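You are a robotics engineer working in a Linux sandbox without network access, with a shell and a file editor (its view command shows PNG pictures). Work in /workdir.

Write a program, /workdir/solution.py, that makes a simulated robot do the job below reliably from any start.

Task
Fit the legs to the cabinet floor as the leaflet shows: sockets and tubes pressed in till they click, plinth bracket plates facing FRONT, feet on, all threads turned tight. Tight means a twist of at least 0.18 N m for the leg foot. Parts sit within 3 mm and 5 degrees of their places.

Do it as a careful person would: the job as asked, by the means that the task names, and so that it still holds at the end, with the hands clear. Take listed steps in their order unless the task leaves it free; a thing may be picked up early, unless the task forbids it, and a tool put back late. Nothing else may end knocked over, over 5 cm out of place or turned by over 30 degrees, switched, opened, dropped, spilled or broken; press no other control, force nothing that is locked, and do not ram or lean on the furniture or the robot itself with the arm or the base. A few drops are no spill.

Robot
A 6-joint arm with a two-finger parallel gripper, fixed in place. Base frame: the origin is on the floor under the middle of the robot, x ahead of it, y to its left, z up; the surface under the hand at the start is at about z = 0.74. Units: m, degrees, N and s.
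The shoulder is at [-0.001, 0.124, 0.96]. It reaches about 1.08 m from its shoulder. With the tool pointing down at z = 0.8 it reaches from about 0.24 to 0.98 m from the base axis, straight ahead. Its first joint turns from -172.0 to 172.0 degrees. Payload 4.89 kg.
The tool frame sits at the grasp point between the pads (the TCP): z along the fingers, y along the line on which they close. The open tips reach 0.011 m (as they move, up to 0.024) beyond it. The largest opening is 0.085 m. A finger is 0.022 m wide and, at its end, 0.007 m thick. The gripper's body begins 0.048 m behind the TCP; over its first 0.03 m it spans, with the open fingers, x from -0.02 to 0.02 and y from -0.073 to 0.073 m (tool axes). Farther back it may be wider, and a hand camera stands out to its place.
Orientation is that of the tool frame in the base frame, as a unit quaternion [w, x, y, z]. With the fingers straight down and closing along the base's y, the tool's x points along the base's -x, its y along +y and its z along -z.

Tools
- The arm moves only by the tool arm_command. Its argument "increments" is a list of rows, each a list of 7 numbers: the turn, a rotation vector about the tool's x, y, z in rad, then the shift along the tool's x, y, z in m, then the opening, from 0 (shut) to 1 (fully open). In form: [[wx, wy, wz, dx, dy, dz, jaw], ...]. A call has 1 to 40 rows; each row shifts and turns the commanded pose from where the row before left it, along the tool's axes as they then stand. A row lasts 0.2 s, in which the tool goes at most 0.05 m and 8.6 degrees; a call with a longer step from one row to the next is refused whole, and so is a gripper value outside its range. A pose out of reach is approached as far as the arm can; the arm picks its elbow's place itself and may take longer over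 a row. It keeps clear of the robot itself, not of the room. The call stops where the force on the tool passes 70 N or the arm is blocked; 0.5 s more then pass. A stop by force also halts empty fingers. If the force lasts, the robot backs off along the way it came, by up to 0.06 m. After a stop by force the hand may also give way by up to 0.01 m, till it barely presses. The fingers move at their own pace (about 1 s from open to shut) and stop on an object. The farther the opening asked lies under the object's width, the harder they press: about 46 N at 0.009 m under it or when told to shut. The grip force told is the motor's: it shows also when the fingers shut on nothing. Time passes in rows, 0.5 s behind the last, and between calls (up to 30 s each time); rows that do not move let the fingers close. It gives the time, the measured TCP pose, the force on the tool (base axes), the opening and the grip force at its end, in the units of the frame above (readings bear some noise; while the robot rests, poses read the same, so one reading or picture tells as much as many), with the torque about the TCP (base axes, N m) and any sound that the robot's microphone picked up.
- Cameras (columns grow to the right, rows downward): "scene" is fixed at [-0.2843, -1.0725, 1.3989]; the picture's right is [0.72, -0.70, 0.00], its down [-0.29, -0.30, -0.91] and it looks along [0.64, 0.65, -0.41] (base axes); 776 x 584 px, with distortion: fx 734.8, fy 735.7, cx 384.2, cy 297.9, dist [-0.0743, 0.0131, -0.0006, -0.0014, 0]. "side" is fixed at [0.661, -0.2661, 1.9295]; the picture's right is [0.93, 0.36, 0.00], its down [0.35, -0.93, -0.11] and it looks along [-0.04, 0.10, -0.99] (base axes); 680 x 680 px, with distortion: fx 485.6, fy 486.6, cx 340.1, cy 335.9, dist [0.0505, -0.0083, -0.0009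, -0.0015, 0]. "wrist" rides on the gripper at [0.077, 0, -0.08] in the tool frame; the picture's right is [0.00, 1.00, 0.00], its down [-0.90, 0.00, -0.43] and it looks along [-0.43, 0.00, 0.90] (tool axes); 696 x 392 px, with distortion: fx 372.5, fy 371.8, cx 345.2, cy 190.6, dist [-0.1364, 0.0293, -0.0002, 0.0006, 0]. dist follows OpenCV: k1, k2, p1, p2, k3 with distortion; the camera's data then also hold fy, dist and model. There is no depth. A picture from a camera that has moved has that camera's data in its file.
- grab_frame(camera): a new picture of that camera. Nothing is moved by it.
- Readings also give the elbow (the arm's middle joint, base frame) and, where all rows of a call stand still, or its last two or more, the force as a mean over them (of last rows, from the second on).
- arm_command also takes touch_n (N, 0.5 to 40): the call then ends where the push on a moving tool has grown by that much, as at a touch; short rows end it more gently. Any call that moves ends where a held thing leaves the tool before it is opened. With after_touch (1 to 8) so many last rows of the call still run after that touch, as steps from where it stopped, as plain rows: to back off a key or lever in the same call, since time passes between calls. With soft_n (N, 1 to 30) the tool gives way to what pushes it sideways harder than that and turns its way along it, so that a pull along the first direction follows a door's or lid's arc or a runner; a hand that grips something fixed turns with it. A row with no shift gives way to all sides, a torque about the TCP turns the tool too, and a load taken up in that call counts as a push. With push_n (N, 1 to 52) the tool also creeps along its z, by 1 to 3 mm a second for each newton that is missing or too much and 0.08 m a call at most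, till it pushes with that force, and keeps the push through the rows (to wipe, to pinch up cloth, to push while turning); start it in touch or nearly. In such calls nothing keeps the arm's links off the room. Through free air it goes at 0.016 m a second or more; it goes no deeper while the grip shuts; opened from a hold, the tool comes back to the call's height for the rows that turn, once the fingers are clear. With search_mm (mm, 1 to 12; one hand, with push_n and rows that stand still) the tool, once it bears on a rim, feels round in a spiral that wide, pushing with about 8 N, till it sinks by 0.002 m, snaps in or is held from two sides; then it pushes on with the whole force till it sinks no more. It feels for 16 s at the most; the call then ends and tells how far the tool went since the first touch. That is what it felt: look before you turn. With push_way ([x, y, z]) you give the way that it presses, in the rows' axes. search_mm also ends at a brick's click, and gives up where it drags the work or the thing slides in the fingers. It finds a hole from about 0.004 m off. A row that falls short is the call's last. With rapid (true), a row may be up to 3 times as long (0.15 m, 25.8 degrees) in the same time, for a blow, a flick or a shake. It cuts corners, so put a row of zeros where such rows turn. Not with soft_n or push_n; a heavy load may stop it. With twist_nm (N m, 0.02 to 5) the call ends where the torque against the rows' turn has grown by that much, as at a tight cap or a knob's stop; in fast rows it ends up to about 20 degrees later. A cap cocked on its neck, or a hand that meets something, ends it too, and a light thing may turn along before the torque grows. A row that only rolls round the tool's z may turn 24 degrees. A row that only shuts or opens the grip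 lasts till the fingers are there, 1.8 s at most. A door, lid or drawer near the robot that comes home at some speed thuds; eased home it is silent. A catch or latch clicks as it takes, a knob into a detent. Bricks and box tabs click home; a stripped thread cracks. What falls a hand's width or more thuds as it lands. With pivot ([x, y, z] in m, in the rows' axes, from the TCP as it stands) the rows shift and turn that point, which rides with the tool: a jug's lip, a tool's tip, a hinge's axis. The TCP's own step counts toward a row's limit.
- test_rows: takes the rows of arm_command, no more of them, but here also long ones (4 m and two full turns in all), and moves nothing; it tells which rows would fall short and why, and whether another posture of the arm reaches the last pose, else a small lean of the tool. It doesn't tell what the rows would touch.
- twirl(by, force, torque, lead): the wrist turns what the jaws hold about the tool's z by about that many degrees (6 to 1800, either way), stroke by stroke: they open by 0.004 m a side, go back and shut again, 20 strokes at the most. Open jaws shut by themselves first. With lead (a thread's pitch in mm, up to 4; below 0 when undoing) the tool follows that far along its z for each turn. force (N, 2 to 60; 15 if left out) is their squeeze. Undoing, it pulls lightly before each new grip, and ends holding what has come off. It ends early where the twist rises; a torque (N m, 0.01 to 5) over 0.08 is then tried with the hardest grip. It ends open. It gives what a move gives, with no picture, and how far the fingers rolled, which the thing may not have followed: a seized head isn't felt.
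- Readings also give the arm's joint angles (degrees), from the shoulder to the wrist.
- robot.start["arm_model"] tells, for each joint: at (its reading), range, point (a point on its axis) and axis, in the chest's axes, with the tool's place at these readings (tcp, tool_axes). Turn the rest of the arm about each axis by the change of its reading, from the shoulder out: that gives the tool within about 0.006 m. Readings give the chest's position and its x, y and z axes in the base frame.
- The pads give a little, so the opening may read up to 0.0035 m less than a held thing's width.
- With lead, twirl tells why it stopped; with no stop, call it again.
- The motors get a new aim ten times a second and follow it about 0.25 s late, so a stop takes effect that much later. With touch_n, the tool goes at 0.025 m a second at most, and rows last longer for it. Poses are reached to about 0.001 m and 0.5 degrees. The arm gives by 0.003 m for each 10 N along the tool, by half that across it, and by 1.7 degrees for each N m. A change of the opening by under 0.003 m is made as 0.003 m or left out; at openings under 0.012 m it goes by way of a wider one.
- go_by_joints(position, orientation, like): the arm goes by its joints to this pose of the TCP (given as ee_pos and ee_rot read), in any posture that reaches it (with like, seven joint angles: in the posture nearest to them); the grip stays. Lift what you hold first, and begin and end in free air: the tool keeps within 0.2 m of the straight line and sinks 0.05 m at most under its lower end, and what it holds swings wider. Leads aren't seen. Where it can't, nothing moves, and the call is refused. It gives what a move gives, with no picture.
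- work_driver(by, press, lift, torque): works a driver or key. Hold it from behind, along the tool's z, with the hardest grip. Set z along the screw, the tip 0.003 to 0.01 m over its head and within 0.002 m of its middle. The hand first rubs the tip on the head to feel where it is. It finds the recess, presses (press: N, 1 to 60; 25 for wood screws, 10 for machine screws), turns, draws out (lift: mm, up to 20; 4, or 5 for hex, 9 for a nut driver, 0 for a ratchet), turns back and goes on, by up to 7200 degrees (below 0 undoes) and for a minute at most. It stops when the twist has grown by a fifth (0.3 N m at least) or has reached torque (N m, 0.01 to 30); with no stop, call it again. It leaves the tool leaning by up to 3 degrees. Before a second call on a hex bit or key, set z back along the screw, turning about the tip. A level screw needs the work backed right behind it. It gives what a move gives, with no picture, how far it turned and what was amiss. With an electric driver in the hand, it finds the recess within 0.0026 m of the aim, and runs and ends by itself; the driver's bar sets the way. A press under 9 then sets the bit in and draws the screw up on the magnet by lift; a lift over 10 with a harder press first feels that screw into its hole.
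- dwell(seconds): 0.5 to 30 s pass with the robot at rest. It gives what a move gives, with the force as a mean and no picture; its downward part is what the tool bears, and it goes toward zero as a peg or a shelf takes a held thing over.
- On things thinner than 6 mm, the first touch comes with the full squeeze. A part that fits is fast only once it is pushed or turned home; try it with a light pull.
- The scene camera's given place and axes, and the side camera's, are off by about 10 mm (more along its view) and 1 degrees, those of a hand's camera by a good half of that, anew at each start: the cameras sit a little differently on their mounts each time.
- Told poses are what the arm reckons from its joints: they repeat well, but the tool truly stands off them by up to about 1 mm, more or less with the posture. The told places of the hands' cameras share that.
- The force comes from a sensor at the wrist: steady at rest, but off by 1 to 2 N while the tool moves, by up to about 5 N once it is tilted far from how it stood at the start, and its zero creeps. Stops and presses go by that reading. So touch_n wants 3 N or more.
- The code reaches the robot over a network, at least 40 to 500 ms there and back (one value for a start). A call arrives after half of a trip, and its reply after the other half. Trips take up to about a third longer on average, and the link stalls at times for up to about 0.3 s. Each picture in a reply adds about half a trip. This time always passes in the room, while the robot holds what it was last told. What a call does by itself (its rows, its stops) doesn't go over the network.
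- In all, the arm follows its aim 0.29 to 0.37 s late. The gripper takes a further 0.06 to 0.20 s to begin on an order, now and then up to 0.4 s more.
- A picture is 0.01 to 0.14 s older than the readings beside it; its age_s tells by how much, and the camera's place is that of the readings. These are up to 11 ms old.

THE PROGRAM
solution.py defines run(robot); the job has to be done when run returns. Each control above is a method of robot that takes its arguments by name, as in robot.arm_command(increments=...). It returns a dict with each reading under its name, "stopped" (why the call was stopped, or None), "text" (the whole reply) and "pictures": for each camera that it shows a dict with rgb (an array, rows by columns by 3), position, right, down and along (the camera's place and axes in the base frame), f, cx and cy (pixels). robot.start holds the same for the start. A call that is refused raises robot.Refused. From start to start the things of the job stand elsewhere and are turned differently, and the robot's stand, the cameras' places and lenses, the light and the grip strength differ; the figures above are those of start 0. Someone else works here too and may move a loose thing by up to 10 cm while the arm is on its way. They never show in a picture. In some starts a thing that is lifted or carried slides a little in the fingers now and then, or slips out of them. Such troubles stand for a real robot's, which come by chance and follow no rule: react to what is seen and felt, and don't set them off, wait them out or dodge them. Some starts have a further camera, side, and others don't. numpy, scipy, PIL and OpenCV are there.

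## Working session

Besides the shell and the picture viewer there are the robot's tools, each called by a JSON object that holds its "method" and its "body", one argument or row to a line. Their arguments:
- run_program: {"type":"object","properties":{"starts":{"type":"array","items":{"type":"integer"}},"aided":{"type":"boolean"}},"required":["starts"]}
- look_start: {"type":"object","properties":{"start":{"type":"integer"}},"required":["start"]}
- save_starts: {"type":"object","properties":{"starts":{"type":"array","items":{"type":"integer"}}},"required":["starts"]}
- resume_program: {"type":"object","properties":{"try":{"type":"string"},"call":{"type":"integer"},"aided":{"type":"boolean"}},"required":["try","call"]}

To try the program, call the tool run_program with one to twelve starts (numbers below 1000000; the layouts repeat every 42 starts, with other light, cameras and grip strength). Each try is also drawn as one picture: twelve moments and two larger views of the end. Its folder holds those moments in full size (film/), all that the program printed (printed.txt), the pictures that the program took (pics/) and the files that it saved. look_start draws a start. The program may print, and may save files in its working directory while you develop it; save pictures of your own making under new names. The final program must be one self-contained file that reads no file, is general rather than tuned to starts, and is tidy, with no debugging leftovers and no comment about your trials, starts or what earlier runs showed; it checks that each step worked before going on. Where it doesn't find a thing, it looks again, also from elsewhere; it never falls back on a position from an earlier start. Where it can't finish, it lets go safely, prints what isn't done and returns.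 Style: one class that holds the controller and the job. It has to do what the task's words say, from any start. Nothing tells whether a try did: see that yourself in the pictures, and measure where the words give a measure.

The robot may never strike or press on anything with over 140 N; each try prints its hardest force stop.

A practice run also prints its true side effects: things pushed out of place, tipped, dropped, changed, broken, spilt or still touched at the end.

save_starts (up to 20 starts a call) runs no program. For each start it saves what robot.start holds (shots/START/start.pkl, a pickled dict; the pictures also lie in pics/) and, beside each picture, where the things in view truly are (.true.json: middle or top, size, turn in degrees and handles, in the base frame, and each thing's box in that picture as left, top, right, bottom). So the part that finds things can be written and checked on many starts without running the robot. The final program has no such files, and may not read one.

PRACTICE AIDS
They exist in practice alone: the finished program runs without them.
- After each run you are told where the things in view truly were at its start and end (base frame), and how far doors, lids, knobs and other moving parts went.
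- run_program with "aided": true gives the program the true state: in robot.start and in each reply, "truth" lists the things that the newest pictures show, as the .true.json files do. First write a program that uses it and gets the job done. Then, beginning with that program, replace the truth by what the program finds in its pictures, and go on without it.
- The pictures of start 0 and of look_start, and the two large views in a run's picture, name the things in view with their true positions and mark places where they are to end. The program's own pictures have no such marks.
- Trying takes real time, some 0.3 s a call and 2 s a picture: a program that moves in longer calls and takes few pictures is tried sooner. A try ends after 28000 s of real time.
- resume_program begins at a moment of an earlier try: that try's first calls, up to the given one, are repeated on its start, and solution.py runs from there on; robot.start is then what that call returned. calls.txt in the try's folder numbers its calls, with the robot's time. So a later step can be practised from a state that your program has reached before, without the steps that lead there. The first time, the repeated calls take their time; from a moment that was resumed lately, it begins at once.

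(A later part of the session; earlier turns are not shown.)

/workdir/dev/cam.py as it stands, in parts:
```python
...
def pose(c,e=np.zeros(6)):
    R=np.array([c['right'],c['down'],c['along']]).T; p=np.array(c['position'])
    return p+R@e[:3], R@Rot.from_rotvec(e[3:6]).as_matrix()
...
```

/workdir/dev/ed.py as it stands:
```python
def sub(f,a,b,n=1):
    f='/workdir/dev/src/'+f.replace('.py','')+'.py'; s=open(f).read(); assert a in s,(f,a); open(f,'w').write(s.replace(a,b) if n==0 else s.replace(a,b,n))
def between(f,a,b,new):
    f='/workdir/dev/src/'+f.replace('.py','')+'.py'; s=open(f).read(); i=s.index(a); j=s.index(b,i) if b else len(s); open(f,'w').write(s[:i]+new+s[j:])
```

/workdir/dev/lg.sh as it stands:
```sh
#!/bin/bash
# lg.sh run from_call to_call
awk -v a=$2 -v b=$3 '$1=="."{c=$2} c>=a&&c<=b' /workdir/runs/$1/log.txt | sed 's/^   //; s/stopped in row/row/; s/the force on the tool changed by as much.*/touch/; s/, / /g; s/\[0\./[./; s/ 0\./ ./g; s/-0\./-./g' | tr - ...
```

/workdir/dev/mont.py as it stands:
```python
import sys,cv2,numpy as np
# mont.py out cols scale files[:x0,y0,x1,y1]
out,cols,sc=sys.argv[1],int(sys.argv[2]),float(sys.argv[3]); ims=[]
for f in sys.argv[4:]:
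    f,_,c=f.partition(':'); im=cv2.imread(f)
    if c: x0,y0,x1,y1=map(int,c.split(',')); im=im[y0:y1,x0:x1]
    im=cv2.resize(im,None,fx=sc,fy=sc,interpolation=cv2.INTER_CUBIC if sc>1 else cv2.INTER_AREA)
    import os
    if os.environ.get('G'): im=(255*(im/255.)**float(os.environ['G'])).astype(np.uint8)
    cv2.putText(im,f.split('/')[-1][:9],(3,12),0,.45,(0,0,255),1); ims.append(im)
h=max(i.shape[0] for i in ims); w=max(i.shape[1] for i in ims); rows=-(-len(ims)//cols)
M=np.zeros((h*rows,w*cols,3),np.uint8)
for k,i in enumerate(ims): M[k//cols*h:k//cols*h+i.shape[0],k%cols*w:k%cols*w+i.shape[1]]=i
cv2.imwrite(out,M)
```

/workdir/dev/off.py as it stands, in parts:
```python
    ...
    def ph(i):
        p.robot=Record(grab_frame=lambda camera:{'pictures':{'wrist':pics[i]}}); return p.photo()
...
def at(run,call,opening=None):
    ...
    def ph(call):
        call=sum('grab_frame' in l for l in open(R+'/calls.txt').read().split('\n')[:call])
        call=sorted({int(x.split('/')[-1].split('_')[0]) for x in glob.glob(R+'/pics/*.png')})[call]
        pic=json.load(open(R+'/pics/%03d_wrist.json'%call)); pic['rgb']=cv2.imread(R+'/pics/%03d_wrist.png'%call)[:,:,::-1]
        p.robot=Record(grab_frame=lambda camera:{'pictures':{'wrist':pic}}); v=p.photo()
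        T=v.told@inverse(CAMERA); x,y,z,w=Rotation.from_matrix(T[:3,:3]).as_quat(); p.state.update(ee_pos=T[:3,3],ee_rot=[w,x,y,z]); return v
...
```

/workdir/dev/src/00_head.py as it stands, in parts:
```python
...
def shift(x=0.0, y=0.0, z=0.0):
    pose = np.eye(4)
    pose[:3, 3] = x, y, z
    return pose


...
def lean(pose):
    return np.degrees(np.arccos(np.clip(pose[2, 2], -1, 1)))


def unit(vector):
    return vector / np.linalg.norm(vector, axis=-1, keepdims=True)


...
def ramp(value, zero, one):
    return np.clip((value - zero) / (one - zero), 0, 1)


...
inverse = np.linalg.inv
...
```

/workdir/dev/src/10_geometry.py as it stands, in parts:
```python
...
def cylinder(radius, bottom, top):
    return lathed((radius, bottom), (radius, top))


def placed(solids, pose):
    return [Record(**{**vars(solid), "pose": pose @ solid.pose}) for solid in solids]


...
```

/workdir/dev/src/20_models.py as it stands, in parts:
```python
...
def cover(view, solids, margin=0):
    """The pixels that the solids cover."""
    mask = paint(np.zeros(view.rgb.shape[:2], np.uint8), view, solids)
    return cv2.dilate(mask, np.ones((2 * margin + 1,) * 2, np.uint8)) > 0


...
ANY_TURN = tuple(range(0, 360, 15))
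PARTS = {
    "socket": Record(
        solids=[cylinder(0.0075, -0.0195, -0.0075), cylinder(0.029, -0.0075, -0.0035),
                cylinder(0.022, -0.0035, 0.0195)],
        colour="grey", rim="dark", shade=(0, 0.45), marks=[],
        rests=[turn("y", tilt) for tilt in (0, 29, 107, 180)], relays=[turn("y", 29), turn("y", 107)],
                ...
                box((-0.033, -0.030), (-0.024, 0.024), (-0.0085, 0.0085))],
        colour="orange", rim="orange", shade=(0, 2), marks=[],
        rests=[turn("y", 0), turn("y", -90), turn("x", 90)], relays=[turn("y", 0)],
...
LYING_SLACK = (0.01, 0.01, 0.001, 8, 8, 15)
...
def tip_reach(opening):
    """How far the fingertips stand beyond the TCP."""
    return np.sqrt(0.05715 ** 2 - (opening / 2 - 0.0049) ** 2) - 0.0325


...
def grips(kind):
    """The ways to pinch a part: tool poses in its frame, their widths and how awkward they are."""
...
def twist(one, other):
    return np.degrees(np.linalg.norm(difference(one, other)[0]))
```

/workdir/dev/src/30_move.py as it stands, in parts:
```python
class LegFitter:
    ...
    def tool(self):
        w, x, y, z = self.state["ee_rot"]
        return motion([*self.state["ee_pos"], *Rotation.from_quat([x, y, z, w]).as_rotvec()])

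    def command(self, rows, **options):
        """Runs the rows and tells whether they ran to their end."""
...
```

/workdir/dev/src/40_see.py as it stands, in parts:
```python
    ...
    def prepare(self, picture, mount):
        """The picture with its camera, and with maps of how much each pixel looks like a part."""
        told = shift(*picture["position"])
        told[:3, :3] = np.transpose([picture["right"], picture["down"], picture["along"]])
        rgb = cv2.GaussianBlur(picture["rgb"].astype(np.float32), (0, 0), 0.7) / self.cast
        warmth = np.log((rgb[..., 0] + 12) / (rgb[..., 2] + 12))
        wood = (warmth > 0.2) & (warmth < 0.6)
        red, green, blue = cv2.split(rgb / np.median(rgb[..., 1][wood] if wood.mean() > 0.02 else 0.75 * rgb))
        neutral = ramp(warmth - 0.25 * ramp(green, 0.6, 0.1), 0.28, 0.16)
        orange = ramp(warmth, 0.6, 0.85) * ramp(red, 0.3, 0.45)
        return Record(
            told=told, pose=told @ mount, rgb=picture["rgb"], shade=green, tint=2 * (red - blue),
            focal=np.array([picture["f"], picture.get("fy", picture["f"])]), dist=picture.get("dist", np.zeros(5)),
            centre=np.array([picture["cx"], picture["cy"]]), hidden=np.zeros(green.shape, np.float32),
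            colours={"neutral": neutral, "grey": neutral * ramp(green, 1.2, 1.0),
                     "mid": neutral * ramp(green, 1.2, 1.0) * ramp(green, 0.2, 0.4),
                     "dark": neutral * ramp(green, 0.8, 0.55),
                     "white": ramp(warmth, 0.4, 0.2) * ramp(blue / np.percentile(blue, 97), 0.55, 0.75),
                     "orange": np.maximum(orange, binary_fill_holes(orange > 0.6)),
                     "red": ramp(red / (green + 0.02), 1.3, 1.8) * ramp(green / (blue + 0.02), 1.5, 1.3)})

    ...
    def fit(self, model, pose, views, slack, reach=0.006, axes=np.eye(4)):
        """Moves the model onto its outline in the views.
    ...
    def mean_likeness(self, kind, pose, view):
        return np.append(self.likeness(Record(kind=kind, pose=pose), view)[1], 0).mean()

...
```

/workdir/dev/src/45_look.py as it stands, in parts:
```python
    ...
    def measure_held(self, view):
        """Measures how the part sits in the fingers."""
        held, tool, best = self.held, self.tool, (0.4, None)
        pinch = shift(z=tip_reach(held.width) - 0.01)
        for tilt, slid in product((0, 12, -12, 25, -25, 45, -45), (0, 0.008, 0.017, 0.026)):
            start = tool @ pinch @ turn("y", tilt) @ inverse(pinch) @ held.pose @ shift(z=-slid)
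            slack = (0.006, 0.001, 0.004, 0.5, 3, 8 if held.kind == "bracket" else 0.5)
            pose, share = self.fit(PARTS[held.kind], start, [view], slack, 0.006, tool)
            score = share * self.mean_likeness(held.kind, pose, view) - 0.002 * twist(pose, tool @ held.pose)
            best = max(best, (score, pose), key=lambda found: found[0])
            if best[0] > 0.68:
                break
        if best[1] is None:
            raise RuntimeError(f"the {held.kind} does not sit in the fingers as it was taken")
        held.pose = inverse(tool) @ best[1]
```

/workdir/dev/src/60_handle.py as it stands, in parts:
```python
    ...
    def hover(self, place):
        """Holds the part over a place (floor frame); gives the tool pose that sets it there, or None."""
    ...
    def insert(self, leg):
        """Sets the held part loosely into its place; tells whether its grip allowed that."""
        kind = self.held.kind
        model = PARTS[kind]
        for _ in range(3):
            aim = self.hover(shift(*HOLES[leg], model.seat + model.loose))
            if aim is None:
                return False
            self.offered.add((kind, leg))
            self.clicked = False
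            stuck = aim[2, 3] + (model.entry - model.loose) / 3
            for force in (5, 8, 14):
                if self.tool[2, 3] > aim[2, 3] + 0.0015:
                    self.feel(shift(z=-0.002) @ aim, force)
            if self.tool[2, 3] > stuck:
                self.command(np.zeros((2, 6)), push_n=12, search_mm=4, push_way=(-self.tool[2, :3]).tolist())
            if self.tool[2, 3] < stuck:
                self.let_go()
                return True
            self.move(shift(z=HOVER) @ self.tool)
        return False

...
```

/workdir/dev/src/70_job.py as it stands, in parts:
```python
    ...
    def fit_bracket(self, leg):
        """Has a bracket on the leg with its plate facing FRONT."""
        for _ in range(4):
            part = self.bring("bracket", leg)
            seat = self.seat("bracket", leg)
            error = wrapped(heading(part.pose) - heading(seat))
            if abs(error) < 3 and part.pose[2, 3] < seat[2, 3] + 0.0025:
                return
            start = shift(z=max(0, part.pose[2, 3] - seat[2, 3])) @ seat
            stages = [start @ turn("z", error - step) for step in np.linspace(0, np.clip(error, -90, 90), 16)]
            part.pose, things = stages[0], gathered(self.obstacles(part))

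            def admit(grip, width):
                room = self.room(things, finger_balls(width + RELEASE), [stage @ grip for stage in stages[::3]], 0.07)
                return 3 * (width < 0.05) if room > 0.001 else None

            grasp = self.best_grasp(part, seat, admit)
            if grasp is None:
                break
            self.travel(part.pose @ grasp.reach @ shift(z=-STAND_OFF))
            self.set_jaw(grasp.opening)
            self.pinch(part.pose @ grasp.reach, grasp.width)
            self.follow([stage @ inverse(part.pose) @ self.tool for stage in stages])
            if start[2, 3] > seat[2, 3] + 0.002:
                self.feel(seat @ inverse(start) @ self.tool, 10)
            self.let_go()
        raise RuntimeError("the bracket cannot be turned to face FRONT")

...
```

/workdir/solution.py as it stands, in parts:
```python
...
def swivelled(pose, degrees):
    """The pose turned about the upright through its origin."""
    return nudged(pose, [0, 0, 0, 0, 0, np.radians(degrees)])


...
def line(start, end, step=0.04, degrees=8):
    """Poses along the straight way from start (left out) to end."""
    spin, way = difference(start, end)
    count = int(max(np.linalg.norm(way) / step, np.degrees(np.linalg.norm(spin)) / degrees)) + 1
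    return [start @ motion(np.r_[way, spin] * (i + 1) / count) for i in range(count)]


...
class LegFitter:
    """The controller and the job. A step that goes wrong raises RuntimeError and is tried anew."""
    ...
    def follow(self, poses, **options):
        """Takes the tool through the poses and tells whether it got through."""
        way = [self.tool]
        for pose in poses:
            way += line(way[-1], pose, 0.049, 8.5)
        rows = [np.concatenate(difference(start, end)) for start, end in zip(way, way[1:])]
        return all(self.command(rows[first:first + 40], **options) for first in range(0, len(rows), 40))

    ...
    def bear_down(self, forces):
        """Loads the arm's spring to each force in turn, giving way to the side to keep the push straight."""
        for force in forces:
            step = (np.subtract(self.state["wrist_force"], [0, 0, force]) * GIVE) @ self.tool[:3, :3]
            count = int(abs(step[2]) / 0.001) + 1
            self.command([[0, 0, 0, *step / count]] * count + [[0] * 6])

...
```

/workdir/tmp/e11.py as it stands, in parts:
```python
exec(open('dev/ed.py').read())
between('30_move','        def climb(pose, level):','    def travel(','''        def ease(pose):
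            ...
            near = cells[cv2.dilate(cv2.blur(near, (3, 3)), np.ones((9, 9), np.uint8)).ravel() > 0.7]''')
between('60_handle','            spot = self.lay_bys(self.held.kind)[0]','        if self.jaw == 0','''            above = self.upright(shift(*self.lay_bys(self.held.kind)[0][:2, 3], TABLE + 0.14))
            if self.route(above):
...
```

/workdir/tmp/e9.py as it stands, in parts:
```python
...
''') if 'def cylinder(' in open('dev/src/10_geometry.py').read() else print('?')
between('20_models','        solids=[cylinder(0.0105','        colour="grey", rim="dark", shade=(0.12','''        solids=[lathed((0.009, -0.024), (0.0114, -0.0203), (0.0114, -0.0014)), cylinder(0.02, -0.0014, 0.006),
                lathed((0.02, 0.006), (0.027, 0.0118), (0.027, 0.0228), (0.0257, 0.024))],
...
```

```bash
cd /workdir && dev/lg.sh 017_start25 35 58 150; dev/lg.sh 016_start23 65 82 150 | grep -v '^\. [0-9]* t[0-9]* [0-9]*  '; dev/lg.sh 017_start14 418 440 150 | grep -v '^\. [0-9]* t[0-9]* [0-9]*  '; grep -h calib runs/01[67]*/log.txt;  python3 dev/mont.py tmp/m.png 2 0.9 runs/017_start25/d0039_held.jpg runs/017_start25/d0048_held.jpg runs/017_start14/d0423_held.jpg runs/017_start14/d0433_held.jpg
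```

```text
. 35 t119 19 {touch_n: 6} [.3367 .6555 .796] F [-.3 .1 -.4] M [0.0 -.04 .02] o .0624 .1   
. 36 t121 1  [.3367 .6555 .7961] F [-.4 .0 -.3] M [0.0 -.07 .02] o .0433 40.4   
. 37 t123 6  [.3367 .6551 .8261] F [-.3 .4 -1.3] M [-.06 -.03 -.01] o .0433 40.3   
. 38 t127 16  [.508 .6292 .8294] F [-.3 .1 -.1] M [-.01 -.04 .01] o .0433 40.7   
held socket [1.4 .6 .1] .3 [1.0] like .93 ERR [-.3 .5 .3] tilt 1/0
floor [.6 -.2] -.01 1.0 ERR [-.2 .6 .0] tilt 0/0 yaw .1
. 40 t128 3  [.5102 .6309 .8298] F [-.2 .5 -1.2] M [-.06 -.03 .01] o .0433 41.1   
. 41 t131 10 {touch_n: 5} [.5105 .6309 .798] F [0.2 .6 .7] M [-.06 -.03 .0] o .0433 40.8  row 10: touch
. 42 t132 2 {touch_n: 8} [.5098 .6305 .7974] F [-.4 .4 1.5] M [-.06 -.04 .01] o .0433 40.3  row 2: touch
. 43 t134 2 {touch_n: 14} [.5105 .631 .7956] F [-1.5 .9 11.3] M [-.06 -.02 .0] o .0433 40.6   
. 44 t150 2 {push_n: 12 search_mm: 4 push_way: [-.0 -.0 1.0]} [.5131 .631 .7956] F [-1.2 3.9 8.0] M [0.15 .05 .0] o .0421 36.3   
. 45 t152 4  [.5133 .6298 .8171] F [-.1 .1 -1.1] M [-.01 -.01 .0] o .0421 36.2   
. 46 t153 3  [.5134 .6311 .8201] F [-.2 -.2 -1.1] M [0.03 -.02 .0] o .0421 36.3   
. 47 t155 4  [.5101 .6303 .8298] F [0.1 .3 -1.0] M [-.03 .01 .0] o .0421 36.6   
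held socket [.2 .3 -.3] .4 [1.0] like .93 ERR [-.6 .5 .0] tilt 0/1
floor [1.4 -.6] -.12 1.0 ERR [-.4 -.1 .0] tilt 0/0 yaw .0
. 49 t158 10 {touch_n: 5} [.5113 .6306 .798] F [0.1 .4 .3] M [0.01 -.02 .0] o .0421 36.6  row 10: touch
. 50 t159 2 {touch_n: 8} [.5118 .6313 .7968] F [-.5 .3 1.5] M [0.0 -.05 .02] o .0421 36.5  row 2: touch
. 51 t160 2 {touch_n: 14} [.5116 .6312 .7956] F [0.8 1.3 10.8] M [0.02 -.06 -.01] o .0421 36.6   
. 52 t177 2 {push_n: 12 search_mm: 4 push_way: [.0 .0 1.0]} [0.512 .6308 .7957] F [-6.4 4.2 6.0] M [0.09 .14 -.01] o .0421 36.3   
. 53 t178 4  [.5141 .6291 .817] F [-.1 .4 -1.0] M [-.04 .0 -.01] o .0421 36.2   
. 54 t180 3  [.5125 .6314 .8213] F [-.1 .1 -1.1] M [0.0 -.02 .01] o .0421 35.9   
. 55 t181 3  [.511 .6302 .8291] F [-.2 .0 -1.6] M [0.01 -.01 .0] o .0421 36.3   
held socket [-.3 -.4 -.1] .0 [.99] like .93 ERR [-.2 .4 .4] tilt 0/1
floor [2.0 -1.2] -.08 1.0 ERR [-.5 .9 .0] tilt 0/0 yaw .0
. 57 t184 10 {touch_n: 5} [.5124 .6316 .7976] F [-.4 .0 -.1] M [0.0 -.02 .02] o .0421 35.8  row 10: touch
. 58 t185 2 {touch_n: 8} [.5117 .631 .7966] F [-.2 -.1 2.0] M [-.03 -.02 .0] o .0421 35.8  row 2: touch
held socket [-1.0 .4 .3] .7 [1.0] like .98 ERR [-.1 .4 .3] tilt 1/0
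floor [.2 .3] .03 1.0 ERR [0.4 .6 .0] tilt 0/0 yaw .1
. 67 t206 11 {touch_n: 5} [.7704 .2977 .7976] F [0.8 .3 1.3] M [-.03 -.01 .02] o .044 37.6  row 11: touch
. 68 t207 2 {touch_n: 8} [.7697 .2975 .7969] F [0.4 -.3 1.9] M [-.02 .03 .01] o .044 38.2  row 2: touch
. 69 t209 2 {touch_n: 14} [.7705 .2974 .7956] F [-1.7 1.0 11.2] M [0.01 .14 .02] o .044 37.8   
. 70 t226 2 {push_n: 12 search_mm: 4 push_way: [-.01 -.0 1.0]} [.7707 .299 .7959] F [-1.2 -7.1 9.7] M [-.32 -.12 .0] o .044 38.2   
held socket [.2 -.2 -.1] 2.0 [1.0] like .98 ERR [-.2 .6 -.1] tilt 2/3
floor [-.3 .6] .04 1.0 ERR [-.2 .5 -.0] tilt 0/0 yaw .1
. 76 t235 10 {touch_n: 5} [.769 .2967 .7974] F [-.2 .1 1.1] M [0.01 -.11 .0] o .044 37.5  row 10: touch
. 77 t237 2 {touch_n: 8} [.7699 .2968 .7968] F [0.3 -.4 2.4] M [0.08 .01 .02] o .044 37.0  row 2: touch
. 78 t238 2 {touch_n: 14} [.7693 .2972 .7957] F [0.6 -.3 11.2] M [0.04 -.01 .02] o .044 38.2   
. 79 t255 2 {push_n: 12 search_mm: 4 push_way: [.03 -.0 1.0]} [0.7689 .2948 .7931] F [7.0 .1 6.1] M [-.07 -.3 .0] o .044 37.4   
held foot [-3.2 -.3 9.1] 5.5 [.71] like .97 ERR [8.0 -3.0 -4.9] tilt 5/1
floor [-.2 -.5] .11 1.0 ERR [-.2 -.1 .0] tilt 0/0 yaw .2
held foot [-.1 .5 .2] .2 [.68 .53 .41 .4 .66 .26 .24 .2 .65 .63 .44 .48 .37 .34 .22 .3 .53 .56 .55 .45 .44 .29 .28 .28 .56 .54 .49 .56] like .97 ERR [
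floor [-.3 -.4] .11 1.0 ERR [-.3 .0 .0] tilt 0/0 yaw .2
. 424 t1295 13 {touch_n: 5} [.569 -.0599 .9068] F [-1.6 -1.2 .3] M [0.16 -.21 .07] o .052 40.4  row 13: touch
. 425 t1297 2 {touch_n: 8} [.5689 -.0597 .9067] F [-2.1 -1.2 1.3] M [0.19 -.18 .08] o .052 41.0  row 2: touch
. 426 t1299 2 {touch_n: 14} [.5685 -.0598 .9067] F [-1.4 -1.5 -.7] M [0.16 -.27 .08] o .052 40.9  row 2: touch
. 427 t1316 2 {push_n: 12 search_mm: 4 push_way: [.71 .01 .7]} [0.5687 -.0589 .9062] F [-3.0 -2.9 6.8] M [-.01 -.19 .07] o .0515 40.1   
held foot [2.9 .3 -6.9] .6 [.83] like .98 ERR [3.4 -1.3 -1.6] tilt 1/1
floor [-.3 -.3] .13 1.0 ERR [-.3 .1 .0] tilt 0/0 yaw .2
held foot [.2 -.2 -.7] 1.2 [0.83] like .98 ERR [2.6 -1.0 -.4] tilt 1/2
floor [-.2 -.4] .12 1.0 ERR [-.1 .0 .0] tilt 0/0 yaw .2
BRACKET 435 [.578 -.064 .794] -90.0 -> -84.0
. 435 t1331 13 {touch_n: 5} [.5761 -.0624 .8993] F [-1.7 -1.9 2.2] M [0.21 .0 .13] o .0515 40.3  row 13: touch
floor [.3 .0] .11 1.0 ERR [0.4 .4 .0] tilt 0/0 yaw .2
inspect foot 2 .98 [-2.1 -.0 15.4] lean 1.3 yaw 2.7 shows .97 ERR [.7 .1 -.1] tilt 1/1 [(th b .794 -84.0 1) (sock .766 -88.0 1) (tube .811 164.0 1) (f
calib True [-3.0, 2.5, -0.5] ERR [-0.3, -0.7, 0.0] tilt 0/0 yaw 0.1
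calib True [-1.4, 2.3, 1.8] ERR [0.1, 0.4, 0.0] tilt 0/0 yaw 0.1
calib True [-0.8, 0.6, -4.1] ERR [1.1, 0.3, 0.0] tilt 0/0 yaw -0.1
calib True [0.0, 1.2, -2.1] ERR [-0.4, -1.1, 0.0] tilt 0/0 yaw -0.0
calib True [-0.6, 1.8, 1.8] ERR [0.0, -1.0, 0.0] tilt 0/0 yaw -0.0
calib True [-1.4, 1.0, 1.3] ERR [-0.6, 0.3, 0.0] tilt 0/0 yaw 0.0
calib True [0.1, -7.6, 1.2] ERR [-0.7, 0.3, 0.0] tilt 0/0 yaw 0.1
calib True [-0.9, 2.8, 5.0] ERR [-0.6, -0.6, 0.0] tilt 0/0 yaw 0.2
calib True [-0.4, -6.2, -3.0] ERR [0.2, -1.7, 0.0] tilt 0/0 yaw -0.2
calib True [-3.5, 8.6, -15.3] ERR [0.7, -0.5, 0.0] tilt 0/0 yaw -0.1
calib True [-3.8, -1.0, 11.8] ERR [-1.3, 0.1, 0.0] tilt 0/0 yaw 0.2
calib True [1.5, -4.1, -3.1] ERR [0.3, -0.3, 0.0] tilt 0/0 yaw -0.1
calib True [-3.0, 2.6, -0.5] ERR [-0.3, -0.7, 0.0] tilt 0/0 yaw 0.1
calib True [-1.4, 2.2, 1.7] ERR [0.1, 0.4, 0.0] tilt 0/0 yaw 0.1
calib True [-0.9, 0.6, -4.1] ERR [1.1, 0.3, 0.0] tilt 0/0 yaw -0.1
calib True [0.0, 1.3, -2.1] ERR [-0.4, -1.1, 0.0] tilt 0/0 yaw -0.0
calib True [-0.5, 1.8, 1.8] ERR [0.0, -1.0, 0.0] tilt 0/0 yaw -0.0
calib True [0.1, -7.7, 1.2] ERR [-0.8, 0.3, 0.0] tilt 0/0 yaw 0.1
calib True [-0.3, -6.2, -3.0] ERR [0.3, -1.7, 0.0] tilt 0/0 yaw -0.2
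calib True [-3.5, 8.6, -15.3] ERR [0.7, -0.5, 0.0] tilt 0/0 yaw -0.1
```

View /workdir/tmp/m.png

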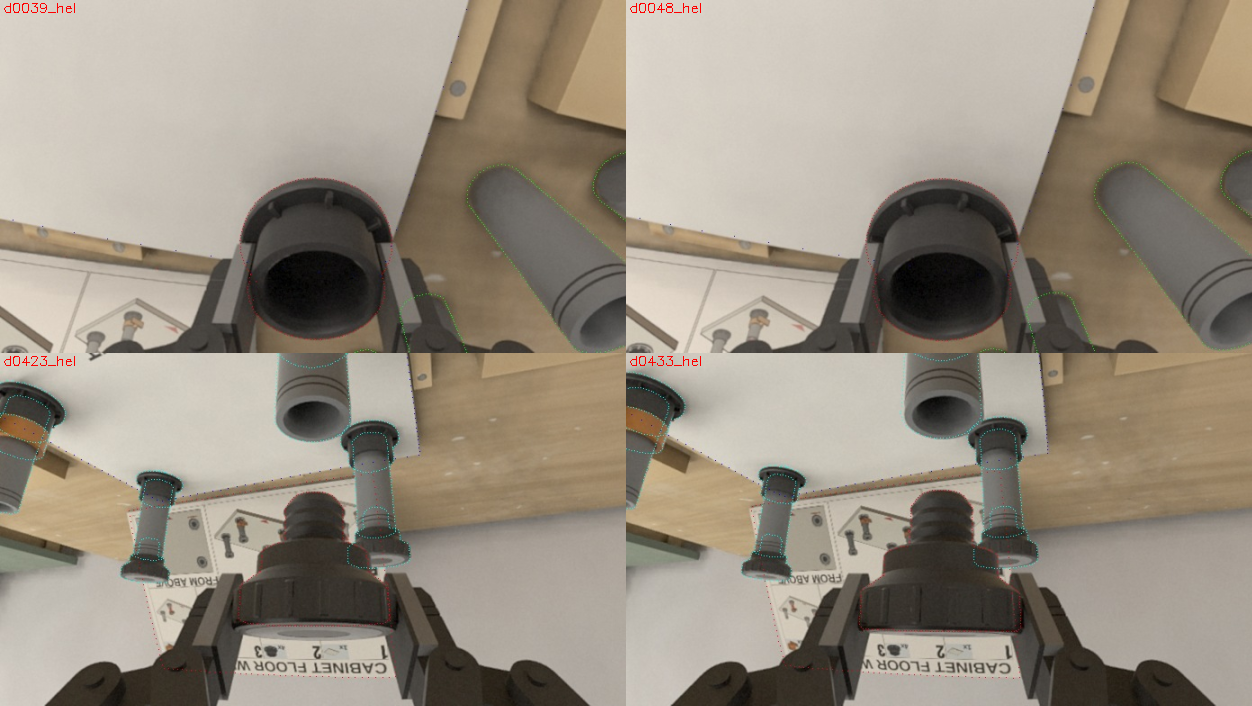

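```bash
cd /workdir && cat > tmp/si.py <<'E'
import sys,re,glob
for f in sorted(sum((glob.glob('runs/%s*/log.txt'%a) for a in sys.argv[1:]),[])):
    o=[];on=False
    for l in open(f):
        if l.startswith('held socket'): on=True; o.append('|')
        elif l.startswith(('inspect','TROUBLE')):
            if on and l[0]=='i': m=re.search(r'\[.*, (\S+)\] lean (\S+)',l); o.append('=>%s/%s;'%m.groups() if m else 'NONE')
            on=False
        elif on and ('touch_n' in l or 'search' in l):
            m=re.search(r'\} \[\S+ \S+ (\S+)\] F \[\S+ \S+ (\S+)\]',l); o.append(('S' if 'search' in l else '')+'%d%s'%(float(m.group(1))*1e4-7850,'' if 'stopped' in l else '(%d)'%float(m.group(2))))
    if o: print(f[7:8]+f[14:-8],' '.join(o))
E
python3 tmp/si.py 014 016 017
```

```text
410 | 130 107(8) 81(13) =>5.1/0.6; | 84 =>5.6/0.5; | 92 107 73(8) =>5.3/0.4; | 113 79 79(3) =>5.8/0.8;
411 | 117 91 =>5.9/0.4; | 124 117 84(8) =>4.9/0.5; | 120 85 =>5.7/0.4; | 80 =>4.8/0.6;
413 | 86 =>5.8/0.5; | 85 =>5.9/0.3; | 124 92 =>6.3/0.4; | 107 84 81(5) =>6.0/0.7;
417 | 82 =>6.5/0.4; | 125 117 104(10) S81 =>5.2/0.5; | 100 113 76(6) =>5.1/0.5; | 99 103(3) 81(9) =>5.4/0.8;
42 | 94 =>6.2/0.7; | 107 113(5) 83(11) =>4.8/0.9; | 84 =>6.0/0.3; | 91 97(3) 80(10) =>5.2/0.9;
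421 | 109 102 74(6) =>5.4/0.4; | 74 =>6.0/0.7; | 83 =>5.9/0.4; | 96 111 77(6) =>5.2/0.6;
45 | 102 107(4) 83(8) =>5.1/0.6; | 87 =>5.7/0.3; | 119 85 =>6.3/0.6; | 94 94(2) 86(9) =>4.7/0.6;
48 | 96 101(3) 83(11) =>5.1/0.5; | 100 100(2) 87(8) =>5.1/0.3; | 124 96 97(3) =>5.8/0.5; | 102 107(4) 86(11) =>4.7/0.4;
613 | 95 =>6.3/0.4; | 135 125 115(11) S90(5) =>5.2/0.6; | 101 96(4) 84(11) =>5.6/0.6; | 84 =>6.4/0.8;
623 | 79 =>6.3/0.2; | 126 119 106(11) S109(9) | 124 117 107(11) S81(6) =>4.6/0.7; | 127 121 107(11) S117 | 127 127 87(7) =>5.2/0.3; | 107 102(5) 91(10) =>5.0/0.5;
626 | 97 =>5.9/0.5; | 137 97 =>5.7/0.8; | 125 120 87(7) =>4.9/0.6; | 142 141 97(7) =>5.1/0.5;
713 | 116 104 97(10) S67(8) =>5.3/2.4; | 102 102(3) 92(9) =>5.3/0.5; | 107 107(4) 83(11) =>4.5/0.2; | 106 103 67(8) =>5.3/1.0;
714 | 125 92 92(4) =>6.0/0.7; | 84 86(4) 70(10) =>5.0/0.6; | 94 85(4) 72(11) =>5.0/0.3; | 123 81 =>6.0/0.5;
717 | 114 75 =>5.9/0.3; | 117 111 76(7) =>5.4/0.4; | 94 97(2) 87(8) =>5.6/0.4; | 87 87(3) 74(10) =>5.1/1.0;
718 | 111 114(4) 97(8) =>5.0/0.2; | 113 77(6) =>5.2/0.4; | 117 112 73(8) =>4.9/0.4; | 76 =>5.1/0.7;
720 | 100 92 91(9) S61(8) =>4.3/1.6; | 75 =>5.4/0.7; | 133 100 =>5.9/0.4; | 87 =>6.2/0.5;
725 | 130 124 106(11) S106(8) | 130 117 106(10) S107(6) | 126 116 82(7) =>5.5/0.2; | 116 115 74(6) =>5.3/0.5; | 127 116 81(8) =>5.2/0.1; | 114 114(3) 93(10) =>5.0/0.4;
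727 | 110 106 101(10) S71(5) =>5.0/1.7; | 137 124 107(10) S81 =>4.9/0.7; | 117 84 =>5.7/0.2; | 85 =>4.9/0.3;
728 | 76 =>5.4/0.5; | 90 91(3) 79(9) =>5.0/0.5; | 133 127 94(6) =>5.2/0.6; | 134 100 =>5.5/0.4;
```

```bash
cd /workdir; cat > tmp/mkexp.sh <<'E'
#!/bin/bash
cat dev/src/[0-7]*.py > solution.py; cat >> solution.py
E
chmod +x tmp/mkexp.sh; tmp/mkexp.sh <<'E'

def run(robot):
    s = LegFitter(robot); s.jaw = 0
    say = lambda t: print(t, s.state['ee_pos'], s.state['wrist_force'], s.state['moment'], s.state.get('heard',''), s.state['stopped'])
    say('start')
    for a in (6, -12, 6):
        s.follow(line(s.tool, swivelled(s.tool, a), 1, 1.5), push_n=12); say('twist')
    for f in (15, 19, 23):
        s.bear_down((f,)); say(f)
E
dev/lg.sh 016_start23 107 110 120
```

```text
. 107 t323 10 {touch_n: 5} [.4598 .3676 .7977] F [0.2 .1 .5] M [0.0 .03 .0] o .0432 37.9  row 10: touch
. 108 t324 2 {touch_n: 8} [.46 .367 .7971] F [-.2 -.5 1.8] M [0.03 -.02 .0] o .0432 37.5  row 2: touch
. 109 t326 2 {touch_n: 14} [.4599 .3671 .7958] F [-.2 -.4 11.5] M [-.04 -.05 .0] o .0432 38.5   
. 110 t333 2 {push_n: 12 search_mm: 4 push_way: [-.01 .0 1.0]} [.4577 .3702 .7967] F [0.1 -1.4 1.9] M [0.04 -.06 .01] o 
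```

{"method": "resume_program", "body": {
  "try": "017_start25",
  "call": 43
}}

```text
start 25: the program ran to its end; ended at 143 s after 6 calls; force stops 0; side effects: lg socket3 is still touched; picture: runs/018_start25/film.png
truly, at the start (base frame, m): plinth bracket middle [0.769, 0.33, 0.749], turned 2.0 degrees; plinth bracket middle [0.859, 0.273, 0.749], turned 7.0 degrees; leg socket middle [0.209, 0.654, 0.773], turned -45.0 degrees; leg tube middle [0.427, 0.696, 0.787], turned -43.0 degrees; leg foot middle [0.6, 0.159, 0.764], turned 159.0 degrees; leg socket middle [0.272, 0.718, 0.773], turned -45.0 degrees; leg tube middle [0.344, 0.763, 0.757], turned 114.0 degrees; leg foot middle [0.434, 0.295, 0.764], turned -100.0 degrees; leg socket middle [0.272, 0.59, 0.773], turned -45.0 degrees; leg tube middle [0.582, 0.816, 0.757], turned 69.0 degrees; leg foot middle [0.756, 0.039, 0.764], turned -9.0 degrees; leg socket middle [0.336, 0.654, 0.773], turned -45.0 degrees; leg tube middle [0.506, 0.76, 0.787], turned -73.0 degrees; leg foot middle [0.829, 0.132, 0.764], turned 156.0 degrees; cabinet floor middle [0.541, 0.47, 0.749], turned -45.0 degrees
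truly, at the end (base frame, m): plinth bracket middle [0.769, 0.33, 0.749], turned 2.0 degrees; plinth bracket middle [0.859, 0.273, 0.749], turned 7.0 degrees; leg socket middle [0.209, 0.654, 0.773], turned -45.0 degrees; leg tube middle [0.427, 0.696, 0.787], turned -43.0 degrees; leg foot middle [0.6, 0.159, 0.764], turned 159.0 degrees; leg socket middle [0.272, 0.718, 0.773], turned -45.0 degrees; leg tube middle [0.344, 0.763, 0.757], turned 114.0 degrees; leg foot middle [0.434, 0.295, 0.764], turned -100.0 degrees; leg socket middle [0.272, 0.59, 0.773], turned -45.0 degrees; leg tube middle [0.582, 0.816, 0.757], turned 69.0 degrees; leg foot middle [0.756, 0.039, 0.764], turned -9.0 degrees; leg socket middle [0.509, 0.629, 0.77], turned -46.0 degrees; leg tube middle [0.506, 0.76, 0.787], turned -73.0 degrees; leg foot middle [0.829, 0.132, 0.764], turned 156.0 degrees; cabinet floor middle [0.541, 0.47, 0.749], turned -45.0 degrees; leaflet middle [0.802, 0.602, 0.873], turned -40.0 degrees
start [0.5105, 0.6309, 0.7956] [-1.5, 0.9, 11.3] [-0.06, -0.02, 0.0]  None
twist [0.5106, 0.6308, 0.7933] [-0.9, 1.1, 9.8] [0.01, 0.03, -0.04]  None
twist [0.5109, 0.6307, 0.7928] [-0.8, 1.2, 9.8] [0.02, 0.04, 0.07]  None
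twist [0.5106, 0.6307, 0.7928] [-1.7, 0.8, 11.8] [-0.01, -0.01, -0.08]  None
15 [0.5105, 0.6307, 0.7928] [0.4, 0.5, 13.8] [-0.05, -0.03, -0.02]  None
19 [0.5104, 0.6307, 0.7928] [0.0, -0.2, 14.9] [-0.03, -0.08, -0.01]  None
23 [0.5104, 0.6307, 0.7928] [-0.8, -0.8, 19.0] [-0.09, -0.03, 0.0]  None
```

{"method": "resume_program", "body": {
  "try": "016_start23",
  "call": 69
}}

```text
start 23: the program ran to its end; ended at 220 s after 6 calls; force stops 0; side effects: lg socket2 is still touched; picture: runs/019_start23/film.png
truly, at the start (base frame, m): plinth bracket middle [0.89, 0.142, 0.749], turned -58.0 degrees; plinth bracket middle [0.997, 0.194, 0.749], turned -83.0 degrees; leg socket middle [0.279, 0.513, 0.773], turned -45.0 degrees; leg tube middle [0.465, 0.586, 0.757], turned -122.0 degrees; leg foot middle [0.923, 0.298, 0.764], turned 142.0 degrees; leg socket middle [0.343, 0.576, 0.773], turned -45.0 degrees; leg tube middle [0.396, 0.654, 0.757], turned -43.0 degrees; leg foot middle [0.558, 0.097, 0.764], turned 145.0 degrees; leg socket middle [0.343, 0.449, 0.773], turned -45.0 degrees; leg tube middle [0.523, 0.643, 0.757], turned -33.0 degrees; leg foot middle [0.763, -0.059, 0.764], turned 151.0 degrees; leg socket middle [0.407, 0.513, 0.773], turned -45.0 degrees; leg tube middle [0.588, 0.75, 0.757], turned -177.0 degrees; leg foot middle [0.898, -0.018, 0.759], turned -163.0 degrees
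truly, at the end (base frame, m): plinth bracket middle [0.89, 0.142, 0.749], turned -58.0 degrees; plinth bracket middle [0.997, 0.194, 0.749], turned -83.0 degrees; leg socket middle [0.279, 0.513, 0.773], turned -45.0 degrees; leg tube middle [0.465, 0.586, 0.757], turned -122.0 degrees; leg foot middle [0.923, 0.298, 0.764], turned 142.0 degrees; leg socket middle [0.579, 0.488, 0.766], turned -42.0 degrees; leg tube middle [0.396, 0.654, 0.757], turned -43.0 degrees; leg foot middle [0.558, 0.097, 0.764], turned 145.0 degrees; leg socket middle [0.771, 0.297, 0.77], turned -47.0 degrees; leg tube middle [0.523, 0.643, 0.757], turned -33.0 degrees; leg foot middle [0.763, -0.059, 0.764], turned 151.0 degrees; leg socket middle [0.407, 0.513, 0.773], turned -45.0 degrees; leg tube middle [0.588, 0.75, 0.757], turned -177.0 degrees; leg foot middle [0.898, -0.018, 0.759], turned -163.0 degrees; cabinet floor middle [0.611, 0.329, 0.749], turned -45.0 degrees; leaflet middle [0.819, 0.566, 0.873], turned -44.0 degrees
start [0.7706, 0.2976, 0.7956] [-1.7, 1.0, 11.2] [0.01, 0.14, 0.02]  None
twist [0.7706, 0.2975, 0.7932] [-2.7, -0.1, 11.8] [-0.1, 0.09, -0.04]  None
twist [0.7706, 0.2974, 0.7927] [-2.4, 0.0, 12.5] [-0.16, 0.11, 0.08]  None
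twist [0.7704, 0.2974, 0.7926] [-0.9, 0.6, 11.7] [-0.13, 0.0, -0.06]  None
15 [0.7704, 0.2974, 0.7926] [-1.0, 0.6, 13.8] [-0.11, 0.01, -0.03]  None
19 [0.7704, 0.2974, 0.7926] [-1.6, 0.2, 15.8] [-0.09, 0.01, -0.03]  None
23 [0.7704, 0.2974, 0.7926] [-2.5, 0.2, 19.4] [-0.14, 0.07, -0.01]  None
```

```bash
cd /workdir && cat > tmp/e12.py <<'E'
exec(open('dev/ed.py').read())
between('60_handle','            if self.tool[2, 3] > stuck:\n','            if self.tool[2, 3] < stuck:','''            push = dict(push_n=12, push_way=(-self.tool[2, :3]).tolist())
            for search in (False, True, False):
                if self.tool[2, 3] > stuck and search:
                    self.command(np.zeros((2, 6)), search_mm=4, **push)
                elif self.tool[2, 3] > stuck:
                    part = self.tool @ self.held.pose
                    wiggle = 6 * np.sin(np.radians(ANY_TURN))
                    self.follow([swivelled(part, yaw) @ inverse(self.held.pose) for yaw in wiggle], **push)
''')
sub('60_handle','''        for _ in range(3):
            aim = self.hover(shift''','''        for _ in range(4):
            aim = self.hover(shift''')
E
python3 tmp/e12.py; grep -h '^held' runs/01[67]*/log.txt | python3 -c "
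import sys,re,collections
D=collections.defaultdict(list)
for l in sys.stdin:
    m=re.match(r'held (\w+).*\[([^\]]*)\] like (\S+)',l); D[m.group(1)].append(int(100*max(eval('['+m.group(2)+']'))*float(m.group(3))))
for k,v in D.items(): v.sort(); print(k,v[:12],v[len(v)//2])"
cat > tmp/d14.py <<'E'
exec(open('dev/off.py').read())
r='017_start14'; p=at(r,423); v=p.ph(423); T=p.tool; w=.054
cands=[g for g,wd,c in zip(*grips('foot')) if wd==w and c==0 and abs(180-lean(g)-40)<1]
G=min(cands,key=lambda g:lean(T@inverse(g))); P=T@inverse(G); ray=unit(P[:3,3]-v.pose[:3,3]); ims=[]
for rim in ('dark','grey'):
  PARTS['foot'].rim=rim
  for reach in (.006,.003):
    o=[]
    for d in (-.006,-.003,0,.003,.006,.009):
        Q,sh=p.fit(PARTS['foot'],shift(*ray*d)@P,[v],(.006,.001,.004,.5,3,.5),reach,T)
        o.append('%.1f/%.0f %.2f'%((Q[:3,3]-P[:3,3])@ray*1e3,twist(P,Q),sh))
    print(rim,reach,o)
E
python3 tmp/d14.py
```

```text
socket [92, 93, 93, 93, 94, 94, 95, 95, 95, 96, 96, 96] 98
tube [34, 65, 69, 72, 72, 75, 75, 76, 77, 77, 77, 78] 84
bracket [43, 51, 51, 56, 58, 58, 61, 69, 70, 70, 70, 71] 70
foot [65, 68, 74, 80, 80, 81, 81, 82, 83, 83, 84, 84] 86
dark 0.006 ['8.6/5 0.68', '8.8/5 0.68', '9.0/5 0.70', '9.2/5 0.68', '9.4/5 0.67', '9.5/5 0.66']
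dark 0.003 ['-0.6/1 0.92', '-0.5/1 0.92', '-0.5/1 0.92', '-0.4/1 0.92', '-0.4/1 0.92', '1.5/1 0.78']
grey 0.006 ['1.2/2 0.76', '1.3/2 0.75', '1.4/2 0.75', '1.5/1 0.76', '1.5/1 0.76', '1.6/1 0.77']
grey 0.003 ['1.2/2 0.75', '1.3/2 0.77', '1.4/2 0.76', '1.5/1 0.75', '1.5/1 0.77', '1.6/1 0.77']
```

```bash
cd /workdir && python3 - <<'E'
exec(open('dev/ed.py').read())
between('45_look','            slack = (0.006, 0.001','            if best[0] > 0.68','''            for reach in (0.003, 0.006):
                pose, share = self.fit(PARTS[held.kind], start, [view], slack, reach, tool)
                score = share * self.mean_likeness(held.kind, pose, view) - 0.002 * twist(pose, tool @ held.pose)
                best = max(best, (score, pose), key=lambda found: found[0])
''')
sub('45_look','''        pinch = shift(z=tip_reach(held.width) - 0.01)
''','''        pinch = shift(z=tip_reach(held.width) - 0.01)
        slack = (0.006, 0.001, 0.004, 0.5, 3, 8 if held.kind == "bracket" else 0.5)
''')
E
grep -B1 '^held bracket' runs/01[67]*/log.txt | grep -v '^--' | sed -E 's#runs/##; s#/log.txt.##; s/ t[0-9]+ .*//; s/\[([0-9.]+), ([0-9., ]+)\] like/[\1..] like/' | paste - - | awk '{$4="";print}' | grep -E 'like 0\.[4-7]|\.\.' | cut -c1-170
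```

```text
017_start17 . 314  bracket [0.7, -0.1, 0.4] 1.9 [0.74..] like 0.68 ERR [0.6, 0.7, 1.5] tilt 1/1 yaw -0.1
017_start17 . 332  bracket [-0.0, -0.1, 2.3] 9.5 [0.72..] like 0.65 ERR [1.2, 1.1, -2.7] tilt 9/0 yaw -0.3
017_start17 . 334  bracket [0.0, -0.1, -0.6] 1.7 [0.74..] like 0.67 ERR [1.4, 0.3, -2.0] tilt 2/10 yaw -0.3
017_start18 . 284  bracket [-0.1, 1.2, -1.7] 2.5 [0.86..] like 0.58 ERR [0.5, 0.6, 1.7] tilt 2/1 yaw -0.5
017_start20 . 288  bracket [1.0, 0.5, 0.5] 2.6 [0.86..] like 0.50 ERR [0.5, 0.6, 1.2] tilt 3/0 yaw -0.0
017_start20 . 305  bracket [2.2, 0.1, -1.4] 1.5 [0.75..] like 0.65 ERR [-0.6, -0.4, 1.7] tilt 0/1 yaw 0.3
017_start28 . 288  bracket [1.0, -0.2, -1.1] 0.6 [0.8..] like 0.61 ERR [-0.3, 0.0, 2.4] tilt 1/0 yaw -0.6
```

```bash
cd /workdir && cat > tmp/hf.py <<'E'
import cv2,numpy as np,sys
ims=[]
for a in sys.argv[1:]:
    r,c=a.split(':'); im=cv2.imread(f'runs/{r}/d{int(c):04d}_held.jpg'); ims.append(cv2.resize(im[160:392,215:475],None,fx=1.6,fy=1.6,interpolation=cv2.INTER_CUBIC))
cv2.imwrite('tmp/m.png',np.hstack(ims))
E
python3 tmp/hf.py 017_start17:333 017_start17:335 017_start20:289; dev/lg.sh 017_start17 330 345 140; sed -n '/def measure_held/,$p' dev/src/45_look.py
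```

```text
. 330 t862 1  [.8825 .3367 .7671] F [0.0 -.2 -.1] M [0.03 -.02 .01] o .0439 37.3   
. 331 t864 6  [.8828 .3369 .7967] F [0.1 -.4 -.5] M [0.07 .01 -.02] o .0439 37.3   
. 332 t871 29  [.58 .388 .9206] F [0.3 -.2 -.8] M [0.05 .03 -.01] o .0439 37.3   
held bracket [-.0 -.1 2.3] 9.5 [.72 .73 .63 .42 .82 .53 .37 .25 .73 .73 .9 .53 .76 .56 .33 .25 .6 .6 .6 .88 .58 .44 .5 .23 .46 .27 .36 .49] 
floor [-.4 .4] .17 .99 ERR [.5 .3 .0] tilt 0/0 yaw .0
. 334 t874 4  [.5822 .3916 .9223] F [0.3 -.2 -.5] M [0.02 .05 -.02] o .0439 37.2   
held bracket [.0 -.1 -.6] 1.7 [0.74 .92 .5 .5 .75 .53 .38 .41 .74 .74 .57 .55 .82 .53 .3 .27 .7 .57 .49 .41 .5 .5 .3 .2 .6 .41 .4 .24] like 
floor [.1 .1] .10 .99 ERR [1.1 .4 .0] tilt 0/0 yaw -.1
. 336 t876 3  [.5827 .3912 .9211] F [0.3 -.2 -.6] M [0.01 .05 -.01] o .0439 37.2   
. 337 t880 25 {touch_n: 5} [.5821 .3911 .8657] F [0.3 -.9 -2.5] M [0.12 .03 -.05] o .0439 36.7  row 16: touch
. 338 t883 12 {touch_n: 8} [.5823 .3912 .8233] F [0.3 -.6 .1] M [0.01 .09 -.02] o .0439 37.0   
BRACKET 339 [.576 .383 .794] None -> -43.0
. 339 t884 1  [.5824 .3911 .8234] F [0.6 .1 .8] M [-.01 .07 -.03] o .0548 .0   
. 340 t887 7  [.5874 .3964 .8728] F [0.3 -.6 .1] M [0.07 .05 -.04] o .0548 .0   
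. 341 t890 14  [.5374 .3856 .9246] F [0.0 -.5 -.8] M [0.09 -.02 .01] o .0548 .1   
. 342 t892 1  [.5374 .3856 .9246] F [-.1 -.4 -.2] M [0.06 -.04 .02] o .0851 .1   
. 344 t896 15  [.5766 .3463 .9245] F [-.8 -.3 -.7] M [0.05 -.11 -.01] o .0851 .1   
floor [-.1 .1] -.04 1.0 ERR [.9 .3 .0] tilt 0/0 yaw -.2
floor [-.5 .1] .09 .99 ERR [.6 .1 .0] tilt 0/0 yaw -.1
inspect bracket 3 .99 [-.5 -1.0 .0] lean .8 yaw 1.7 shows .83 ERR [1.0 1.0 .1] tilt 1/0 yaw -.4 
===== rear left foot call 345
plan foot 2s lean 0 cost .1 tilt 0/0 free 9.0 w54 o72
    def measure_held(self, view):
        """Measures how the part sits in the fingers."""
        held, tool, best = self.held, self.tool, (0.4, None)
        pinch = shift(z=tip_reach(held.width) - 0.01)
        slack = (0.006, 0.001, 0.004, 0.5, 3, 8 if held.kind == "bracket" else 0.5)
        for tilt, slid in product((0, 12, -12, 25, -25, 45, -45), (0, 0.008, 0.017, 0.026)):
            start = tool @ pinch @ turn("y", tilt) @ inverse(pinch) @ held.pose @ shift(z=-slid)
            for reach in (0.003, 0.006):
                pose, share = self.fit(PARTS[held.kind], start, [view], slack, reach, tool)
                score = share * self.mean_likeness(held.kind, pose, view) - 0.002 * twist(pose, tool @ held.pose)
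                best = max(best, (score, pose), key=lambda found: found[0])
            if best[0] > 0.68:
                break
        if best[1] is None:
            raise RuntimeError(f"the {held.kind} does not sit in the fingers as it was taken")
        held.pose = inverse(tool) @ best[1]
```

View /workdir/tmp/m.png

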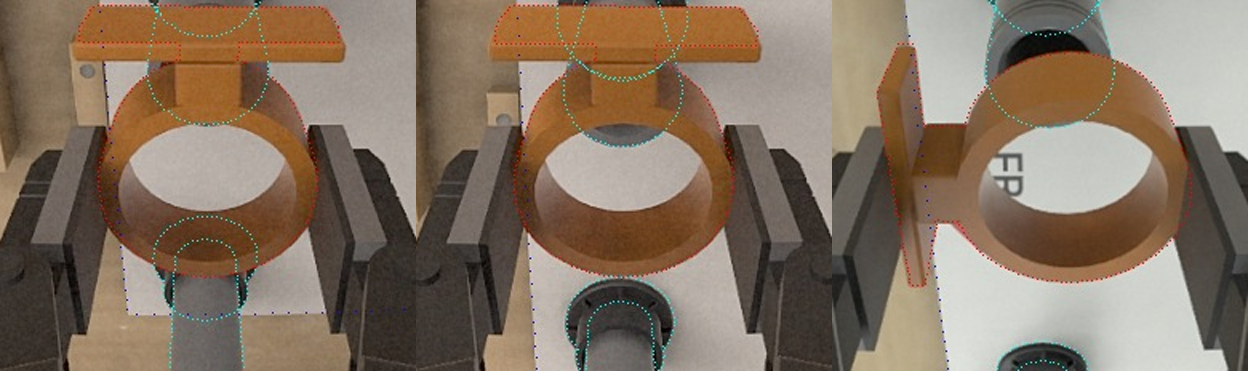

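```bash
cd /workdir && cat > tmp/hb.py <<'E'
exec(open('dev/off.py').read())
import re
o=[];ims=[];ins=[]
for f in sorted(glob.glob('runs/01[3467]*/log.txt')):
    r=f[5:-8]; L=open(f).read().split('\n'); first=False
    for i,l in enumerate(L):
        if l.startswith('plan'): pl=l; first=True
        if not l.startswith('held bracket') or not first: continue
        first=False; c=int(L[i-1].split()[1])+1
        p=at(r,c); v=p.ph(c); T=p.tool; w=int(re.search(r' w(\d+)',pl).group(1))/1e3
        C=[g for g,wd,cc in zip(*grips('bracket')) if abs(wd-w)<.002 and lean(T@inverse(g))<4]
        G=max(C,key=lambda g:p.mean_likeness('bracket',T@inverse(g),v))
        p.held=Record(kind='bracket',pose=inverse(G),width=w); p.measure_held(v); e=T@p.held.pose
        sh=p.fit(PARTS['bracket'],e,[v],np.array(LYING_SLACK)/20,.001)[1]
        o.append('%d/%d/%.0f-%s'%(100*sh,100*p.mean_likeness('bracket',e,v),lean(e),re.search(r'tilt \d+/(\d+)',l).group(1)))
        if (r,c) in (('017_start17',333),('017_start20',289)):
            b=cv2.GaussianBlur(v.rgb.astype(np.float32),(0,0),.7)/p.cast; rg=np.log((b[...,0]+12)/(b[...,1]+12))
            ims.append(np.vstack([(rg*400).clip(0,255),v.colours['orange']*255]))
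            print(np.percentile(rg[(v.colours['neutral']<.2)&~cover(v,placed(PARTS['bracket'].solids,e),5)],[50,90,99,99.8]).round(2),np.percentile(rg[cover(v,placed(PARTS['bracket'].solids,e))],[10,20,30,40,50]).round(2))
print(' '.join(o)); cv2.imwrite('tmp/m.png',cv2.resize(np.hstack(ims).astype(np.uint8),None,fx=.6,fy=.6))
E
python3 tmp/hb.py; python3 - <<'E'
exec(open('/workdir/dev/ed.py').read())
sub('40_see','orange = ramp(warmth, 0.6, 0.85) * ramp(red, 0.3, 0.45)','orange = ramp((rgb[..., 0] + 12) / (rgb[..., 1] + 12), 1.23, 1.36) * ramp(red, 0.3, 0.45)')
sub('20_models','shade=(0, 2), marks=[],','shade=(0, 2), marks=[(cylinder(0.0176, 0.009, 0.009), (0, 2))],')
E
python3 tmp/hb.py
```

```text
[0.15 0.18 0.66 1.15] [0.   0.08 0.35 0.43 0.48]
[0.14 0.16 0.17 0.2 ] [-0.    0.07  0.29  0.35  0.4 ]
74/96/0-0 91/56/2-1 72/96/1-0 82/72/0-1 74/96/0-0 72/94/0-0 93/97/0-0 87/53/0-0 91/68/1-1 89/56/3-0 72/96/0-0 82/65/0-1 73/96/0-0 74/94/0-0 75/66/1-0 87/64/0-0 82/67/2-1 73/93/1-0 80/51/2-1 88/94/0-0 72/96/1-0 85/90/1-1 73/95/1-0 74/94/0-0 73/95/0-1 74/93/1-0 73/96/0-0 84/89/1-0 93/68/0-1 90/64/9-0 73/95/0-0 87/58/3-1 85/50/3-0 84/65/0-1 84/60/1-0 89/92/0-0
[0.15 0.18 0.67 1.15] [0.   0.16 0.37 0.44 0.48]
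[0.14 0.16 0.17 0.2 ] [-0.    0.07  0.28  0.34  0.4 ]
82/98/0-0 91/98/0-1 80/98/1-0 84/98/1-1 83/98/0-0 81/98/0-0 90/99/0-0 91/98/0-0 83/98/0-1 92/98/0-0 81/98/0-0 81/98/1-1 82/98/0-0 83/98/0-0 83/98/1-0 81/98/0-0 82/98/0-1 81/98/1-0 88/95/0-1 92/97/0-0 81/98/1-0 91/98/0-1 81/98/0-0 81/98/0-0 80/98/0-1 81/98/1-0 81/98/0-0 85/99/0-0 81/98/0-1 80/98/0-0 81/97/0-0 91/98/0-1 88/96/0-0 81/98/1-1 85/97/1-0 91/96/1-0
```

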